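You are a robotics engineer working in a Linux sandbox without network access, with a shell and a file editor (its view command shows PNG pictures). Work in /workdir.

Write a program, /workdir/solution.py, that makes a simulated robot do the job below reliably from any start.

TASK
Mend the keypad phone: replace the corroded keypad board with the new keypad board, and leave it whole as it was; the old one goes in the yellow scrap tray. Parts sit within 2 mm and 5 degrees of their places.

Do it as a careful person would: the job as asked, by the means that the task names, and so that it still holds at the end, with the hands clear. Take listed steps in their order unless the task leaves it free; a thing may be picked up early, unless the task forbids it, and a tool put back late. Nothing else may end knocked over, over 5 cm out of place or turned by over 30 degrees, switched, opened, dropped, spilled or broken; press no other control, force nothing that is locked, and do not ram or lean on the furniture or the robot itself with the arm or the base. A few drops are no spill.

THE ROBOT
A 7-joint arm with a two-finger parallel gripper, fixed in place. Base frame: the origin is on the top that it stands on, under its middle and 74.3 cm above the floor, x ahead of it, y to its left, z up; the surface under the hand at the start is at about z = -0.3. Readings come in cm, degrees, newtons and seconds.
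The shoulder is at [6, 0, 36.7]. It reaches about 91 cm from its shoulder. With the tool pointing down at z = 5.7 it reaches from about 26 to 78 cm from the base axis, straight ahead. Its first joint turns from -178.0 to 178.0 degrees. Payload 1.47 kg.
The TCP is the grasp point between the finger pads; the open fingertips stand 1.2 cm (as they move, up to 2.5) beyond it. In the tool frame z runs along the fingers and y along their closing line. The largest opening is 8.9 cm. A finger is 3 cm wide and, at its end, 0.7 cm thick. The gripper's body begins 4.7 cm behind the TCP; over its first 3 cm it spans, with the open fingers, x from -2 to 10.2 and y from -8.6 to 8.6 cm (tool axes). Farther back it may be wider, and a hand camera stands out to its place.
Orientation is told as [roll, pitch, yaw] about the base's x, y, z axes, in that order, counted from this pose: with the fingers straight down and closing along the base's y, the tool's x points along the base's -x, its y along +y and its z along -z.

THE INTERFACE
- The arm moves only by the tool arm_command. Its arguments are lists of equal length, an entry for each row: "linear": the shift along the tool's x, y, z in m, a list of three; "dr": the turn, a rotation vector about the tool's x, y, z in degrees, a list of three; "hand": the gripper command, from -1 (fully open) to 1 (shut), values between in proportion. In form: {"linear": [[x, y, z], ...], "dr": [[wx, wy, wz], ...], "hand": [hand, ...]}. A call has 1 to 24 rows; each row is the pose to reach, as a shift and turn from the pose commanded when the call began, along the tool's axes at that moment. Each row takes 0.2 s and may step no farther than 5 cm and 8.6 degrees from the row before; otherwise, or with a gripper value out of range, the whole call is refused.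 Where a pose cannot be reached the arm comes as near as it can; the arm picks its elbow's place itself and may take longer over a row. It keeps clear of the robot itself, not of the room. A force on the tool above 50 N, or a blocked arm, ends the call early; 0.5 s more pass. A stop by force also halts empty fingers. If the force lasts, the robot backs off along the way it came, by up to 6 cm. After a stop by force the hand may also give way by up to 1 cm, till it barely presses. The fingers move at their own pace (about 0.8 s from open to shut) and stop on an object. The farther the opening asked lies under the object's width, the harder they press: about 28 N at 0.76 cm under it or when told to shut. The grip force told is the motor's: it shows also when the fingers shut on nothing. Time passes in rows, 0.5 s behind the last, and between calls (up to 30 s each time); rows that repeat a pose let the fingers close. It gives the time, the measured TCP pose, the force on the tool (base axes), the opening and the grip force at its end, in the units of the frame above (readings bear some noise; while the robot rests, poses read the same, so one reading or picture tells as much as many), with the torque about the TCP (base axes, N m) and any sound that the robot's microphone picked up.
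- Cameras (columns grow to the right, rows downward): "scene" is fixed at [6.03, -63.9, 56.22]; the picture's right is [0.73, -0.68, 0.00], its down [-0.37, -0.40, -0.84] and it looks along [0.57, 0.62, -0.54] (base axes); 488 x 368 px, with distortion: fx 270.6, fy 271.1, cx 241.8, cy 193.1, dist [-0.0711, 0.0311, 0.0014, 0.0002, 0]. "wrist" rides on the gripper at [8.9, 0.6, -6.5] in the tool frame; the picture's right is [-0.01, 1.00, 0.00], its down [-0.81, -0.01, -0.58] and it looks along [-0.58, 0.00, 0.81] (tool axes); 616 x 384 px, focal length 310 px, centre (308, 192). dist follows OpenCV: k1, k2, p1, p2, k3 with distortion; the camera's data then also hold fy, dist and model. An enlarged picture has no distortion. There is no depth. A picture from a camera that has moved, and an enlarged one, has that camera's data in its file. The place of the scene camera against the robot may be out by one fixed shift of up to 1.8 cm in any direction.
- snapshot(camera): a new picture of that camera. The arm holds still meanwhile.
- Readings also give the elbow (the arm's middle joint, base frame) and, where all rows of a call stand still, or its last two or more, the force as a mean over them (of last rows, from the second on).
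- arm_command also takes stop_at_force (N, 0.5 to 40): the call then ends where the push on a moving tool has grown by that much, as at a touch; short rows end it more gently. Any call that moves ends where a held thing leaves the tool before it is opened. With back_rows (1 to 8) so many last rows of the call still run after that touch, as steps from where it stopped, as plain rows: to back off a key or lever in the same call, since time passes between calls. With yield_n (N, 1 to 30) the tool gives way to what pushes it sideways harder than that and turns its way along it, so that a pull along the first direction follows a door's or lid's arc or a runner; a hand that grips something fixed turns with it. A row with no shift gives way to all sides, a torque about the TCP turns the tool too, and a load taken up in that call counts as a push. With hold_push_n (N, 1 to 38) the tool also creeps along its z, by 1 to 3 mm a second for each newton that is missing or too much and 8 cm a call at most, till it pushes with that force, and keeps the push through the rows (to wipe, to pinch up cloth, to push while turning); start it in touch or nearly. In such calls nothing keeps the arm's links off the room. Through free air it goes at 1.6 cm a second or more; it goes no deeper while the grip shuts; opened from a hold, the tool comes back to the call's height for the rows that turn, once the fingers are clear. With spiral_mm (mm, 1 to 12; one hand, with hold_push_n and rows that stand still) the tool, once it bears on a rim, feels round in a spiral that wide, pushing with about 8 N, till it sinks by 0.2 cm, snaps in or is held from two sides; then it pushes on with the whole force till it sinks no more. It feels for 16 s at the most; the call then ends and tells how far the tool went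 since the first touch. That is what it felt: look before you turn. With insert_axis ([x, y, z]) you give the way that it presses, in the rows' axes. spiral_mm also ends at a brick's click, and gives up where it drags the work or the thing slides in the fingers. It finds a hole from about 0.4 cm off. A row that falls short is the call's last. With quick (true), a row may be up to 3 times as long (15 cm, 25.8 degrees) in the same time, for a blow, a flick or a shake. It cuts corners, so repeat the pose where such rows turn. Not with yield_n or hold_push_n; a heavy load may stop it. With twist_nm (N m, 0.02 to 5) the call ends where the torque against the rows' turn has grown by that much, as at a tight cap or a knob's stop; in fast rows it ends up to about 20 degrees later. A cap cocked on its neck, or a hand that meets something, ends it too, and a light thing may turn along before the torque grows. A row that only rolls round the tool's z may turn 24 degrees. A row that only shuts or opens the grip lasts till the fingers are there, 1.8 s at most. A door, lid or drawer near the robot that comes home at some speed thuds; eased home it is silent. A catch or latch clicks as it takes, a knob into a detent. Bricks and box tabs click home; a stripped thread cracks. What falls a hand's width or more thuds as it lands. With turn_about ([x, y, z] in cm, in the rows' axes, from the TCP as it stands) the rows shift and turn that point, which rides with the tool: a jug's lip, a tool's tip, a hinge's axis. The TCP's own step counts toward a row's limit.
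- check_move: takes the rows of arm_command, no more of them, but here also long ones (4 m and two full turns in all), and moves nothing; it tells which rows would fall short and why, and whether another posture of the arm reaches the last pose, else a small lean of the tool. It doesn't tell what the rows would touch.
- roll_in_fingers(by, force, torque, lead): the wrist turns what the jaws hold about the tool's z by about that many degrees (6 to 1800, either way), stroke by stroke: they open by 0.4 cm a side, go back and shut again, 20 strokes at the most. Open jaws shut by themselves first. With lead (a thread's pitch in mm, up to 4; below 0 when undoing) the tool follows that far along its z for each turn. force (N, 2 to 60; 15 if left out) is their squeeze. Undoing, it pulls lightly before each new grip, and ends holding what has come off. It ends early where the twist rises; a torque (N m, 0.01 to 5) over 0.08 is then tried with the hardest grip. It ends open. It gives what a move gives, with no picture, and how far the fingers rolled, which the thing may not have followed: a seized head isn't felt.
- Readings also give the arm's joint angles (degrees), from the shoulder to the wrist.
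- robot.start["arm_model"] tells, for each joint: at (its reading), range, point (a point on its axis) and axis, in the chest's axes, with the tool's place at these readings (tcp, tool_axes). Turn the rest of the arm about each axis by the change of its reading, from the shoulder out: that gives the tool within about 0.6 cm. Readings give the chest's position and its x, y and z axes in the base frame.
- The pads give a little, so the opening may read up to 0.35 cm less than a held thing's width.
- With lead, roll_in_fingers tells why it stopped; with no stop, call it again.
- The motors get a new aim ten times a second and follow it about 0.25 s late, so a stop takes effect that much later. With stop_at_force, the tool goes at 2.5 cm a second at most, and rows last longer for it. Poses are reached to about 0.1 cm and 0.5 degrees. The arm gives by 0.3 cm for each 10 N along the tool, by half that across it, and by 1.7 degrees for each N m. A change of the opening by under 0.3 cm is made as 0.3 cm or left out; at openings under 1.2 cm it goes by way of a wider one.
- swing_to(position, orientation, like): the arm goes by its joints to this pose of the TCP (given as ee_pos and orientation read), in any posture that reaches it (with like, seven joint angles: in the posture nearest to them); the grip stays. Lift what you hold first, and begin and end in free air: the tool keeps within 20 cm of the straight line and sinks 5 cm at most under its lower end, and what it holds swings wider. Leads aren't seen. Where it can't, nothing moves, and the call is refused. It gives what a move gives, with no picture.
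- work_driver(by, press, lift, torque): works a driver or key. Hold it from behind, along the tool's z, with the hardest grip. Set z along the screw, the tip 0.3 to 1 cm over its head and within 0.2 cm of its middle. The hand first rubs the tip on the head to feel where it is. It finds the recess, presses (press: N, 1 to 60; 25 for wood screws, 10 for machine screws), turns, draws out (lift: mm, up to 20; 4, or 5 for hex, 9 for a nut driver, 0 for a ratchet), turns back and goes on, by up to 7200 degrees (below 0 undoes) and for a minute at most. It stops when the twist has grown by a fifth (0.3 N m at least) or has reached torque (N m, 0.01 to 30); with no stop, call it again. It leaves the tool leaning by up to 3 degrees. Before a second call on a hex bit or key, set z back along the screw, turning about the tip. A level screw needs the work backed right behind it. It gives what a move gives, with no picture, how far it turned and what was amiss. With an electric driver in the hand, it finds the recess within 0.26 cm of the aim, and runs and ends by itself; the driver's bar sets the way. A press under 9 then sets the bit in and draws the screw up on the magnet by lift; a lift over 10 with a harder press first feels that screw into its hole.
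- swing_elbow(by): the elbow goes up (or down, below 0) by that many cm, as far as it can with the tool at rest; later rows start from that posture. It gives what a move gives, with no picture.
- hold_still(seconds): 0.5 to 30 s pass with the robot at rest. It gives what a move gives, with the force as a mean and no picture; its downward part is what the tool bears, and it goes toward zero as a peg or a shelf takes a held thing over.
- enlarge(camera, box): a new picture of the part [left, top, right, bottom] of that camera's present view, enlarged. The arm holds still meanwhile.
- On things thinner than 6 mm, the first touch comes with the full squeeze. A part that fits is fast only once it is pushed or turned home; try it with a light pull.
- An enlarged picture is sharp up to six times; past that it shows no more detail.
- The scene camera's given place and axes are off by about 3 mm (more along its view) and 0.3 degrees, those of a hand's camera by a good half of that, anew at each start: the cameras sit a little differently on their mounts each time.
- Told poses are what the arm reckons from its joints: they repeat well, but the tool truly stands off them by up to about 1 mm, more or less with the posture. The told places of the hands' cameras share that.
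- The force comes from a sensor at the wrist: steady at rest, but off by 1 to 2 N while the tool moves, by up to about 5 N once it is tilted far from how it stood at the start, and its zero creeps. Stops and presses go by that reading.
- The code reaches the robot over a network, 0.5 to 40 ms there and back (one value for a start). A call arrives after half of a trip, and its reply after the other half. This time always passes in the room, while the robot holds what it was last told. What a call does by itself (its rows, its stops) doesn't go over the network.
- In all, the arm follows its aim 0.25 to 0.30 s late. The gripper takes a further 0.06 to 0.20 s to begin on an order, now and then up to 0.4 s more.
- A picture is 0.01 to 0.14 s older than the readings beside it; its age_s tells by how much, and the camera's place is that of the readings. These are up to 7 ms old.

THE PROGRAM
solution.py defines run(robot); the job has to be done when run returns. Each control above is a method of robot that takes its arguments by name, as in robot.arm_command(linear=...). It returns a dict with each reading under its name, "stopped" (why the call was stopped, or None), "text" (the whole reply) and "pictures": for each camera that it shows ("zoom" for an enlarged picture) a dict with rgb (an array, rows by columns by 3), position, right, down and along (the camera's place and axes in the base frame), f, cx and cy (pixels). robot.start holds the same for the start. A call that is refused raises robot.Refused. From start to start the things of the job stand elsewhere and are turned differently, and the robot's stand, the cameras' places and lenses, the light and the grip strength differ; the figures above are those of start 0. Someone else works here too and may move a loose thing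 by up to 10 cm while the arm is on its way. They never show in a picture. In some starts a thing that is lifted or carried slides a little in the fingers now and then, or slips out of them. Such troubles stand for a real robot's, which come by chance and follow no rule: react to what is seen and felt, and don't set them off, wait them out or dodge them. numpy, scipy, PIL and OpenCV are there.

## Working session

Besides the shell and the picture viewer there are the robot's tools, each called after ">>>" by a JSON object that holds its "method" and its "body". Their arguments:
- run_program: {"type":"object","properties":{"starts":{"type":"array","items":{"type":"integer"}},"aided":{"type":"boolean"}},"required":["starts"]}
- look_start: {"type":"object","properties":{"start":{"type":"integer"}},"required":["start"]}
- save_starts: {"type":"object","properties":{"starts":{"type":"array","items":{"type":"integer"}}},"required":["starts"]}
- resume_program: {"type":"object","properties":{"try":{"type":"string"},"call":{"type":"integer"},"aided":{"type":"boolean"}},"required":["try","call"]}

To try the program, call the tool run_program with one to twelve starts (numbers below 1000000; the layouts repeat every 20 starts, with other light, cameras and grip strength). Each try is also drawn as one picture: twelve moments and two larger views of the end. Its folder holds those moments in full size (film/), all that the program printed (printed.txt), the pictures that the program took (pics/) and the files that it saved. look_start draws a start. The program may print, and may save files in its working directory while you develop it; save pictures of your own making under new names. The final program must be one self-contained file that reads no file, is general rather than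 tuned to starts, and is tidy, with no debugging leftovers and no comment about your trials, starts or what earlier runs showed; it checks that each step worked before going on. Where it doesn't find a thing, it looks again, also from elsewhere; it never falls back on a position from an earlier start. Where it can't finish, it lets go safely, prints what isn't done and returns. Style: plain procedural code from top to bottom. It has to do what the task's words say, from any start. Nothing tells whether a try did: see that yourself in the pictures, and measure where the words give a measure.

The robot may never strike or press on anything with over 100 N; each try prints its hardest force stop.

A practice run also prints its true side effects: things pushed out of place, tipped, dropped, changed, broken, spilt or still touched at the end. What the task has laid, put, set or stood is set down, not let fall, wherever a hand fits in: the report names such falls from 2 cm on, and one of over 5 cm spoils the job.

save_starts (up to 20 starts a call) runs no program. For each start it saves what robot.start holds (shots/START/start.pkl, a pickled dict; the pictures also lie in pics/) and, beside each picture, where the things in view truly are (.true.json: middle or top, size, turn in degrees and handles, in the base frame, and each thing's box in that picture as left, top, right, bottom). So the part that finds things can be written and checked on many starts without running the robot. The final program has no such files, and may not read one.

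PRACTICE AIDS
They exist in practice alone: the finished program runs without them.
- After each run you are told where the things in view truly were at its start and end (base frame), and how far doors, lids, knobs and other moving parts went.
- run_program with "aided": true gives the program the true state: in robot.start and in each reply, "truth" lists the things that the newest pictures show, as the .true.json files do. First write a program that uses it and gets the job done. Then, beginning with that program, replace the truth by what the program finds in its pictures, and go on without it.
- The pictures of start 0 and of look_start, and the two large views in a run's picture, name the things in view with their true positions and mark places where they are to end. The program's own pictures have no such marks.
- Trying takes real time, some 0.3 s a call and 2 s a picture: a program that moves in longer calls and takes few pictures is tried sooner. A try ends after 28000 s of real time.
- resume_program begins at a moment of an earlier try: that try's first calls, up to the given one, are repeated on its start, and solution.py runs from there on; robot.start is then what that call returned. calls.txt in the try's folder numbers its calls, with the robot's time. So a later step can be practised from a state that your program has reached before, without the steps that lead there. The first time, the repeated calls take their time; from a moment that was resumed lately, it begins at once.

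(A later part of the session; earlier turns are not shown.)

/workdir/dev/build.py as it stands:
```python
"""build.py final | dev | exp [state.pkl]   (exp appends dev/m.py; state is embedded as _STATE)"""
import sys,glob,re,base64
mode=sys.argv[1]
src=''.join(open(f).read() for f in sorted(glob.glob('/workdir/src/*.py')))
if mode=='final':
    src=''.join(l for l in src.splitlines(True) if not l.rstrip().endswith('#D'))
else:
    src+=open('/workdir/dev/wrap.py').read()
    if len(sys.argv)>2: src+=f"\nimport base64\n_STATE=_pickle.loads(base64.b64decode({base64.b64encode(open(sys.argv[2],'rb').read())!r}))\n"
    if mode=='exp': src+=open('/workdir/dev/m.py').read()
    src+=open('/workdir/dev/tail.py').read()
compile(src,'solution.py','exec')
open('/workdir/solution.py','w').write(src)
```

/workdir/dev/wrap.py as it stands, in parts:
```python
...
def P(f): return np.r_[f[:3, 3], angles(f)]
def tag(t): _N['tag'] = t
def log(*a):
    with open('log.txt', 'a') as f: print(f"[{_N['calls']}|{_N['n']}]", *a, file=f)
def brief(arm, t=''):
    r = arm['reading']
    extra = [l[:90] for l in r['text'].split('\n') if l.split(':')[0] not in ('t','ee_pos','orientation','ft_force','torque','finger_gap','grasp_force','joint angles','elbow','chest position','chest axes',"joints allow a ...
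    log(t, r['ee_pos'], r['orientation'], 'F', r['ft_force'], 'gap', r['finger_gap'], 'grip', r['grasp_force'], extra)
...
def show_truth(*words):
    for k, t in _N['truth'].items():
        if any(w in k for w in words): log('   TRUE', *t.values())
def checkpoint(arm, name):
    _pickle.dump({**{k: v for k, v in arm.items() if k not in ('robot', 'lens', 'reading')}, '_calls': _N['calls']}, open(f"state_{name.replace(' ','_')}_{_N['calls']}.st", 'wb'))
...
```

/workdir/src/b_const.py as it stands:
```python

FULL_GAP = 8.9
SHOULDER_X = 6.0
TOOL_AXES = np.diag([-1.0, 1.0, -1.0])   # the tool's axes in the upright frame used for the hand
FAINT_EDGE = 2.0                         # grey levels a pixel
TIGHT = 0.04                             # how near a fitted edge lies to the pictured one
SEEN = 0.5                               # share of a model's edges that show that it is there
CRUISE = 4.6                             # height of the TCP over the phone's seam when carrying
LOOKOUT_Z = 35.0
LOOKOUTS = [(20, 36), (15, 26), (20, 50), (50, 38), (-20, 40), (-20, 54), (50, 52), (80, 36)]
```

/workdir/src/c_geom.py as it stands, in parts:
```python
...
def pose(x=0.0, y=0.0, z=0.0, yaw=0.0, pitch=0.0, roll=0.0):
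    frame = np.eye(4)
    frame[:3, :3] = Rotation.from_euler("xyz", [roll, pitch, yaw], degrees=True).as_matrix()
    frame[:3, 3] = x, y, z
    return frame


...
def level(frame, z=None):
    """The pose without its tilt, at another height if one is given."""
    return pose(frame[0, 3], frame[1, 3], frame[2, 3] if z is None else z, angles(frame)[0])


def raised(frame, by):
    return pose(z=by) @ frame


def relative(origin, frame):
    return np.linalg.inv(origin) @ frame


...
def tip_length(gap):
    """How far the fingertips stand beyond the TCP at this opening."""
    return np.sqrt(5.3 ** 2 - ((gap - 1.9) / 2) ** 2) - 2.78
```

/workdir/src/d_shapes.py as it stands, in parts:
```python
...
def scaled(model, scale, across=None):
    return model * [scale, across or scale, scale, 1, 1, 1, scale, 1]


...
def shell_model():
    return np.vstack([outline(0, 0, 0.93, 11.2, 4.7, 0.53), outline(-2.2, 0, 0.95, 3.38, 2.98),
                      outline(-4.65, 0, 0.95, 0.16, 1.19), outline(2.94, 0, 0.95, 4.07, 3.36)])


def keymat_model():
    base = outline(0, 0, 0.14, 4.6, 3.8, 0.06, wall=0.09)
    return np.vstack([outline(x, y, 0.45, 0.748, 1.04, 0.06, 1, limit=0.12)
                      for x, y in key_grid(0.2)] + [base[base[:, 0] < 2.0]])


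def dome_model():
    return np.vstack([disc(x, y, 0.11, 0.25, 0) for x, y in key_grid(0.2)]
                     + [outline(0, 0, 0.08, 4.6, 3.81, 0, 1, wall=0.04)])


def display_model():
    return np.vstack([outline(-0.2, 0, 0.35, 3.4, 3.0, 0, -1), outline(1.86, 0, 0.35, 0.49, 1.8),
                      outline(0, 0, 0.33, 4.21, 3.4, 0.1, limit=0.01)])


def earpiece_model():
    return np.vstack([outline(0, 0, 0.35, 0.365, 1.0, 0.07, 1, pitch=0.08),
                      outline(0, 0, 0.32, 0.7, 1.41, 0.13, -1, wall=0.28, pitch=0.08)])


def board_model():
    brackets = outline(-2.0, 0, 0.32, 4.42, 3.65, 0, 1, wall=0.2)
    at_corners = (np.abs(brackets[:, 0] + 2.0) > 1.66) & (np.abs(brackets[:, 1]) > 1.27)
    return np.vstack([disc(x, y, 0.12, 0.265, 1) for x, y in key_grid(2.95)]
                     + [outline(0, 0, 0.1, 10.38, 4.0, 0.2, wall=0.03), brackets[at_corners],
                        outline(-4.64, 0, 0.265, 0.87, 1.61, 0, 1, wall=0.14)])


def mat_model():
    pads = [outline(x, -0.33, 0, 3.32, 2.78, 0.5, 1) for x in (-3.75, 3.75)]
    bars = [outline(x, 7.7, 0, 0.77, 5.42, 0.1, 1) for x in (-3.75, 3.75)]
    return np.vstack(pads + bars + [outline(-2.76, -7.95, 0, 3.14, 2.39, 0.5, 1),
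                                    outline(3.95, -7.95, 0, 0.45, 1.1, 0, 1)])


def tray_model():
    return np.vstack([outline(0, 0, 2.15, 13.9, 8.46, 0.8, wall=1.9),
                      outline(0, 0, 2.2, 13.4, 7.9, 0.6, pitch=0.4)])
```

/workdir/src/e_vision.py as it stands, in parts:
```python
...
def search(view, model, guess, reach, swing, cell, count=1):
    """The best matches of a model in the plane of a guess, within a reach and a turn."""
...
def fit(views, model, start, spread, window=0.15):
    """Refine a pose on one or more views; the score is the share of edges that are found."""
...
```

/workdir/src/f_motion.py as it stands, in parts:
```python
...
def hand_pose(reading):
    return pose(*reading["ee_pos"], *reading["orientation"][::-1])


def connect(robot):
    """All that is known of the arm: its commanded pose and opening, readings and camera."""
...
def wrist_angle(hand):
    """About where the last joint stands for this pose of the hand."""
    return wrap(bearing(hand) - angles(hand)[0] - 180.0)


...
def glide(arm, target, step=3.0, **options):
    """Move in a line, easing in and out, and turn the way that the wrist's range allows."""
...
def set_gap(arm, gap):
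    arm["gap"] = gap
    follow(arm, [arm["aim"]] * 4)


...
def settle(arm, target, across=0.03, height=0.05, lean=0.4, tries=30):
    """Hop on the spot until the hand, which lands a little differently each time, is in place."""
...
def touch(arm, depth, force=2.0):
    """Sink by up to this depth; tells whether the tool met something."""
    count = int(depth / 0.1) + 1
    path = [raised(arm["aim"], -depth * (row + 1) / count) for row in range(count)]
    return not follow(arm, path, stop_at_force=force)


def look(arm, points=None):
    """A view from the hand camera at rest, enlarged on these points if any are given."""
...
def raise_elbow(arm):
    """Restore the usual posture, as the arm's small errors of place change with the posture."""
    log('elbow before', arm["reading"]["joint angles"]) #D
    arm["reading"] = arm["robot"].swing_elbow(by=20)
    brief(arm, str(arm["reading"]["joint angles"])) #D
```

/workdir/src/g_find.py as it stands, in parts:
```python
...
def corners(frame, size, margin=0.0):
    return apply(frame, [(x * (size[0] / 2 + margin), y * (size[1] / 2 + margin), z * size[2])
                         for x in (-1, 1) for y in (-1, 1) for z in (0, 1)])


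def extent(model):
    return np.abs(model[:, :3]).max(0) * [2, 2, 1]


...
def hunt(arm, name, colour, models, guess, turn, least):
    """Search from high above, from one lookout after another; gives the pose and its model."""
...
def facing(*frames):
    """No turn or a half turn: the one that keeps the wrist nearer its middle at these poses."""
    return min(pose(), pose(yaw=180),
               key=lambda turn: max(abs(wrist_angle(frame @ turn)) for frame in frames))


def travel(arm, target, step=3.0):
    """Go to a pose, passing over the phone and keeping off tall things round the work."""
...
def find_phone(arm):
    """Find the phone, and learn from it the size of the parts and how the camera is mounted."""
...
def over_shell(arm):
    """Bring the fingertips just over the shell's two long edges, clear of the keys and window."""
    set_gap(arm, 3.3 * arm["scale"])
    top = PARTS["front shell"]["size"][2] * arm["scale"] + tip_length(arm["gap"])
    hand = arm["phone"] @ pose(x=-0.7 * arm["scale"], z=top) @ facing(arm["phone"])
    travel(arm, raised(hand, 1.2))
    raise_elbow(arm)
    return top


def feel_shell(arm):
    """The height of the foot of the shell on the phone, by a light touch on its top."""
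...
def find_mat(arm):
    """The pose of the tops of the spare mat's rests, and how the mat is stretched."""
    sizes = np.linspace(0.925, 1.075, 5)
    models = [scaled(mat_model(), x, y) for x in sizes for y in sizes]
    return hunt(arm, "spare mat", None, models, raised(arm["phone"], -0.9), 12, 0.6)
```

View /workdir/pics/m.png

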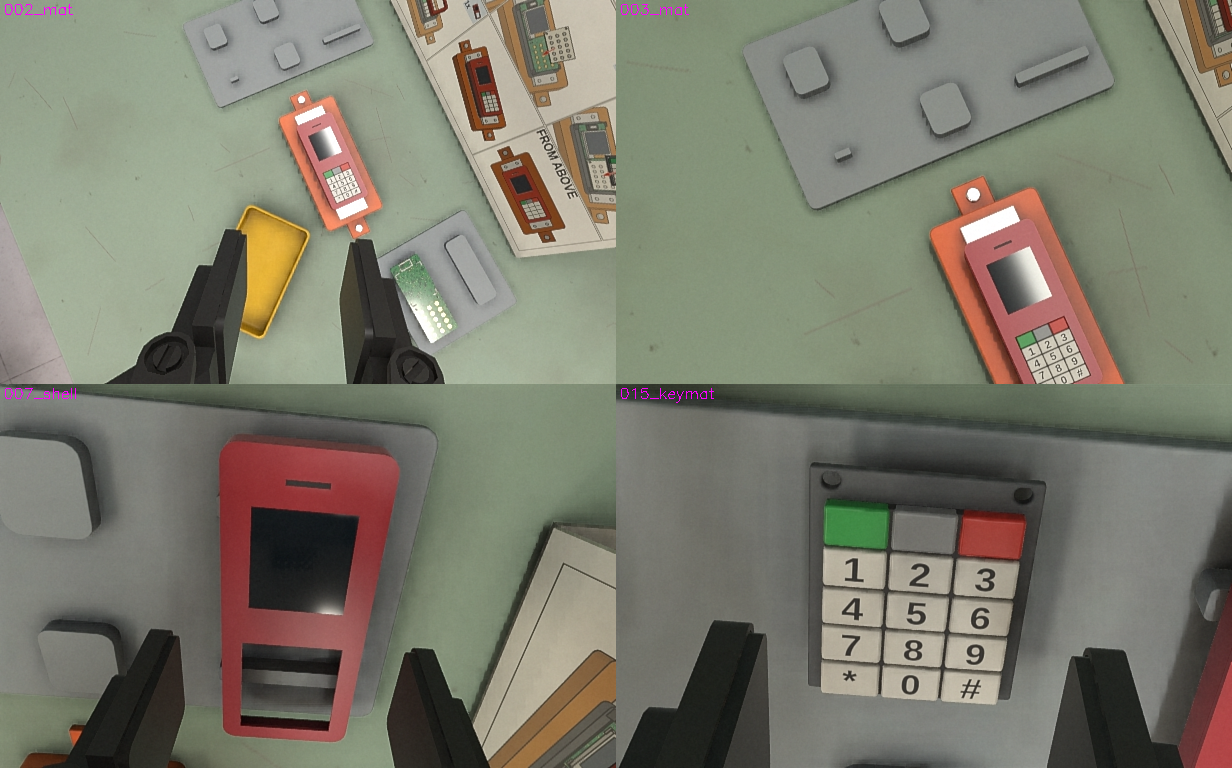

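```bash
cd /workdir && cat > src/d_table.py <<'E'


# Each part at its nominal size. seat: x and z on the board (in the phone for the board and the
# shell). depth: how far it sinks past its guides. grip: x, fingertip height and pitch of the hand.
# width: between the gripped faces. room: how much wider the jaws open. squeeze: how much narrower
# they shut. witness: the part that shows if the board comes up with it. rest: its place on the mat.
PARTS = {
    "front shell": dict(
        model=shell_model(), size=(11.2, 4.7, 0.95), seat=(0, 0), depth=1.0, grip=(0, 0.16, 0),
        width=4.7, room=1.1, squeeze=0.9, witness=None, rest=(0, 7.7, 0)),
    "keymat": dict(
        model=keymat_model(), size=(4.6, 3.8, 0.5), seat=(2.75, 0.22), depth=0.3, grip=(0.2, 0.2, 0),
        width=3.27, room=0.8, squeeze=0.08, witness="display", rest=(-3.75, -0.33, 0)),
    "dome sheet": dict(
        model=dome_model(), size=(4.6, 3.8, 0.12), seat=(2.75, 0.12), depth=0.4, grip=(0, -0.12, 0),
        width=3.8, room=0.7, squeeze=0.04, witness="display", rest=(3.75, -0.33, 0)),
    "display": dict(
        model=display_model(), size=(4.2, 3.4, 0.35), seat=(-2.0, 0.12), depth=0.2, grip=(0, 0.06, 0),
        width=3.4, room=0.8, squeeze=0.2, witness="old board", rest=(-2.76, -7.95, 0)),
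    "earpiece": dict(
        model=earpiece_model(), size=(0.7, 1.4, 0.35), seat=(-4.64, 0.12), depth=0.15,
        grip=(1.15, 0.455, -11), width=1.4, room=0.6, squeeze=0.15, witness="old board",
        rest=(1.0, -5.0, -0.8)),
    "old board": dict(
        model=board_model(), size=(10.4, 4.0, 0.3), seat=(0, 0.3), depth=0.45, grip=(0, -0.18, 0),
        width=4.0, room=0.7, squeeze=0.2, witness=None),
}
PARTS["new board"] = PARTS["old board"]
INNER = ["earpiece", "display", "dome sheet", "keymat"]
E
cat > src/h_handle.py <<'E'


# ---------------------------------------------------------------- looking at parts

def sized_parts(scale):
    """The table of parts at the size that they have here."""
    return {name: dict(part, name=name, model=scaled(part["model"], scale),
                       width=part["width"] * scale, size=np.multiply(part["size"], scale),
                       seat=pose(part["seat"][0] * scale, 0, part["seat"][1] * scale))
            for name, part in PARTS.items()}


def apart(part, frame, other):
    """How far the corners of a part lie apart at two poses, sideways and in height."""
    change = corners(relative(frame, other), part["size"]) - corners(pose(), part["size"])
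    return np.hypot(change[:, 0], change[:, 1]).max(), np.abs(change[:, 2]).max()


def measure(views, part, guess, reach=0.8):
    """A part's pose near a guess. It keeps the guess's height and tilt unless they plainly differ."""
    model = part["model"]
    found = search(views[-1], model, guess, reach, 8, 0.03 if part["size"][0] < 6 else 0.05, 3)
    flat, flat_score = max((fit(views, model, frame, [1, 1, 1e-3, 0.01, 0.01, 10])
                            for _, frame in found), key=lambda match: match[1])
    free, free_score = fit(views, model, flat, [1, 1, 0.5, 5, 5, 10])
    log('  measure', part['name'], len(views), P(relative(guess, flat))[[0,1,3]], round(flat_score, 2), 'free', P(relative(guess, free)), round(free_score, 2)) #D
    if free_score > flat_score + 0.05 and apart(part, flat, free)[1] > 0.14 and (len(views) > 1 or part["size"][0] > 2):
        return free, free_score
    return flat, flat_score


def inspect(arm, part, guess):
    """Look closely, from three places, at where a part is thought to lie."""
    tag(part['name'].replace(' ', '_') + '_insp') #D
    over = level(guess, max(guess[2, 3] + 5.5, arm["phone"][2, 3] + CRUISE)) @ facing(guess)
    inward = -np.sign(relative(arm["phone"], over)[1, 3] + 3)
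    aside = pose(*(5 * inward * arm["phone"][:3, 1])) @ over
    views = []
    for hand in (aside, over @ pose(x=4), over):
        travel(arm, hand)
        views.append(look(arm, corners(guess, part["size"], 0.8)))
    return measure(views, part, guess)


def glance(arm, part, guess):
    """A part's pose near a guess as seen from where the hand is; None if it is not there."""
    frame, score = measure([look(arm, corners(guess, part["size"], 0.8))], part, guess, 0.5)
    return frame if score > SEEN else None


def in_hand(arm, part, held):
    """How a part sits in the hand, given how it should; None if it is not there."""
    frame = glance(arm, part, hand_pose(arm["reading"]) @ held)
    return None if frame is None else relative(hand_pose(arm["reading"]), frame)


# ---------------------------------------------------------------- moving parts

def rehearse_grip(arm, wide, narrow):
    """The jaws stop in steps that shift with each full opening: find steps that suit a soft part."""
    for attempt in range(20):
        set_gap(arm, wide)
        set_gap(arm, narrow)
        if abs(arm["reading"]["finger_gap"] - narrow) < 0.018 + 0.001 * attempt:
            break
        set_gap(arm, FULL_GAP - 0.13 * attempt)
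    log('  rehearsed', attempt, round(narrow, 3), arm["reading"]["finger_gap"]) #D


def let_go(arm, part):
    set_gap(arm, part["width"] + 0.4)
    glide(arm, raised(arm["aim"], 1.5), 0.4)


def pick(arm, part, turn, attempt):
    """Grip a part and lift it clear; gives its pose in the hand, or None if that failed."""
    tag(part['name'].replace(' ', '_') + '_pick') #D
    wide, narrow = part["width"] + part["room"], part["width"] - part["squeeze"]
    x, height, pitch = part["grip"]
    height += (0, -0.03, 0.03)[attempt % 3]
    hand = part["at"] @ pose(x, 0, height, 0, pitch) @ pose(z=tip_length(part["width"])) @ turn
    travel(arm, raised(hand, 1.5))
    if part["squeeze"] < 0.1:
        rehearse_grip(arm, wide, narrow)
    set_gap(arm, wide)
    witness = arm["parts"].get(part["witness"])
    if witness:
        before = glance(arm, witness, witness["at"])
    settle(arm, raised(hand, 0.8), 0.05, 0.1)
    settle(arm, hand, 0.025, 0.02, 0.2)
    brief(arm, 'settled'); log('   miss', P(relative(hand, hand_pose(arm['reading']))), arm['reading']['joint angles']) #D
    set_gap(arm, narrow)
    brief(arm, 'grip') #D
    held = relative(hand_pose(arm["reading"]), part["at"])
    for lift in (0.35, 0.65):
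        glide(arm, raised(hand, lift), 0.1)
        brief(arm, 'lift') #D
        if witness and before is not None:
            after = glance(arm, witness, before)
            if after is None or apart(witness, before, after)[1] > 0.1:
                log('  BOARD CAME UP'); show_truth('board') #D
                glide(arm, raised(hand, 0.05), 0.1)
                return let_go(arm, part)
    glide(arm, raised(hand, 1.5), 0.3)
    held = in_hand(arm, part, held)
    brief(arm, 'up'); show_truth(part['name'].split()[-1]) #D
    return held


def put(arm, part, held, target):
    """Set a held part down at a pose, feeling that it goes all the way down, and let it go."""
    tag(part['name'].replace(' ', '_') + '_put') #D
    travel(arm, raised(target @ np.linalg.inv(held), part["depth"] + 0.5), 1.5)
    for shift in FEELS:
        part["at"] = level(hand_pose(arm["reading"]) @ held, target[2, 3])
        held = in_hand(arm, part, held)
        if held is None:
            log('  LOST') #D
            return
        hand = target @ pose(*shift) @ np.linalg.inv(held)
        settle(arm, raised(hand, part["depth"] + 0.15), 0.025, 0.05, 0.3)
        log('   hover', P(relative(target, hand_pose(arm['reading']) @ held)), arm['reading']['joint angles']) #D
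        touched = touch(arm, part["depth"] + 0.5, 1.5)
        rest(arm)
        down = hand_pose(arm["reading"]) @ held
        brief(arm, f'down {touched}'); log('   at', P(relative(target, down))) #D
        if down[2, 3] - target[2, 3] < part["depth"] / 2:
            break
        glide(arm, raised(hand, part["depth"] + 0.5), 0.3)
    let_go(arm, part)
    part["at"] = target


def transfer(arm, name, target, tolerance):
    """Move a part to a pose, trying again until it is seen to lie there."""
    part = arm["parts"][name]
    for attempt in range(TRIES):
        frame, score = inspect(arm, part, part["at"])
        log('TRANSFER', name, attempt, P(relative(target, frame)), round(score, 2)); show_truth(name.split()[-1]) #D
        if score < SEEN:
            raise RuntimeError(f"the {name} was not found")
        part["at"] = frame
        sideways, height = apart(part, target, frame)
        if sideways < tolerance and height < tolerance:
            return
        held = pick(arm, part, facing(frame, target), attempt)
        if held is not None:
            put(arm, part, held, target)
    raise RuntimeError(f"the {name} could not be put in its place")
E
cat > src/i_run.py <<'E'


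# ---------------------------------------------------------------- the job

def press_shell(arm):
    top = over_shell(arm)
    for force in (3, 38):
        touch(arm, 3.0, force)
        brief(arm, 'press') #D
        rest(arm)
        log('   height', arm["reading"]["ee_pos"][2] - top - arm['phone'][2, 3]) #D
    glide(arm, raised(arm["aim"], 2))
    log('SHELL', feel_shell(arm) - arm["phone"][2, 3]) #D


def mend(arm):
    find_phone(arm)
    phone, scale = arm["phone"], arm["scale"]
    parts = arm["parts"] = sized_parts(scale)
    mat, mat_edges = find_mat(arm)
    stretch = np.r_[extent(mat_edges)[:2] / extent(mat_model())[:2], 1]
    tray, _ = hunt(arm, "scrap tray", "yellow", [scaled(tray_model(), scale)],
                   raised(phone, -2.1 * scale), 90, 0.6)
    parts["new board"]["at"], _ = hunt(arm, "new board", "green", [parts["new board"]["model"]],
                                       raised(phone, -1.0 * scale), 180, 0.6)
    board_seat = phone @ parts["old board"]["seat"]
    parts["front shell"]["at"], parts["old board"]["at"] = phone, board_seat
    for name in INNER:
        parts[name]["at"] = board_seat @ parts[name]["seat"]

    for name in ["front shell"] + INNER[::-1]:
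        transfer(arm, name, mat @ pose(*(parts[name]["rest"] * stretch)), 0.6)
        parts[name]["witness"] = None
        checkpoint(arm, 'out ' + name) #D
    transfer(arm, "old board", raised(tray, 0.4) @ facing(tray) @ facing(phone), 1.0)
    checkpoint(arm, 'out old') #D
    transfer(arm, "new board", board_seat, 0.14)
    checkpoint(arm, 'in new') #D
    for name in INNER:
        transfer(arm, name, parts["new board"]["at"] @ parts[name]["seat"], 0.14)
        checkpoint(arm, 'in ' + name) #D
    transfer(arm, "front shell", phone, 0.5)
    checkpoint(arm, 'in shell') #D
    press_shell(arm)


def run(robot):
    arm = connect(robot)
    try:
        mend(arm)
        print("The phone is mended and the corroded board is in the scrap tray.")
    except RuntimeError as problem:
        print(f"Not done: {problem}.")
    glide(arm, raised(arm["aim"], 15))
E
python - <<'E'
import re
p='/workdir/src/b_const.py'; s=open(p).read()
s+="TRIES = 6\nFEELS = [(0, 0), (0, 0), (0.05, 0), (-0.05, 0), (0, 0.05), (0, -0.05)]\n"
open(p,'w').write(s)
p='/workdir/src/g_find.py'; s=open(p).read()
s=s.replace("    raise_elbow(arm)\n","").replace('raised(arm["phone"], -0.9), 12','raised(arm["phone"], -0.93 * arm["scale"]), 12')
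s=s.replace('''    """No turn or a half turn: the one that keeps the wrist nearer its middle at these poses."""
    return min(pose(), pose(yaw=180),
               key=lambda turn: max(abs(wrist_angle(frame @ turn)) for frame in frames))''','''    """No turn, or a half turn of the hand where the wrist's range calls for it at these poses."""
    return min(pose(), pose(yaw=180),
               key=lambda turn: max(162, *(abs(wrist_angle(frame @ turn)) for frame in frames)))''')
open(p,'w').write(s)
E
python dev/build.py dev
```

```text
(no output)
```

>>> {"method": "run_program", "body": {"starts": [7], "aided": true}}

```text
start 7: the program ran to its end; ended at 786 s after 700 calls; force stops 0; side effects: kp domes is still touched; picture: runs/026_start7/film.png
truly, at the start (base frame, cm): new keypad board middle [39.9, -6.3, 1.0], turned -127.0 degrees; rubber keymat middle [49.1, 9.8, 2.6], turned -132.0 degrees; red front shell middle [51.0, 11.9, 2.3], turned -132.0 degrees; yellow scrap tray top [34.5, 15.0, 0.0], turned 180.0 degrees; yellow scrap tray middle [34.5, 15.0, 0.8], turned 180.0 degrees; circuit board mat middle [42.9, -8.5, 0.2], turned -127.0 degrees; spare parts mat middle [64.4, 25.5, 0.2], turned -132.0 degrees; keypad phone leaflet middle [72.0, -6.0, 13.6], turned -131.0 degrees
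truly, at the end (base frame, cm): new keypad board middle [51.0, 12.0, 2.4], turned -132.0 degrees; oblong earpiece middle [54.3, 15.7, 2.5], turned -132.0 degrees; small display middle [52.4, 13.5, 2.4], turned -132.0 degrees; white dome sheet middle [48.9, 9.8, 20.7], turned -132.0 degrees; rubber keymat middle [66.5, 28.3, 1.1], turned -132.0 degrees; red front shell middle [70.1, 20.4, 1.3], turned -131.0 degrees; corroded keypad board middle [34.6, 15.0, 0.3], turned 180.0 degrees; yellow scrap tray top [34.4, 15.0, 0.0], turned 180.0 degrees; yellow scrap tray middle [34.4, 15.0, 0.8], turned 180.0 degrees; circuit board mat middle [42.9, -8.5, 0.2], turned -127.0 degrees; keypad phone leaflet middle [72.0, -6.0, 13.6], turned -131.0 degrees; spare parts mat middle [64.4, 25.5, 0.2], turned -132.0 degrees; camera bezel middle [73.7, 36.6, 0.9], turned -132.0 degrees; copper heat plate middle [78.3, 32.2, 0.9], turned -132.0 degrees
Not done: the dome sheet was not found.
```

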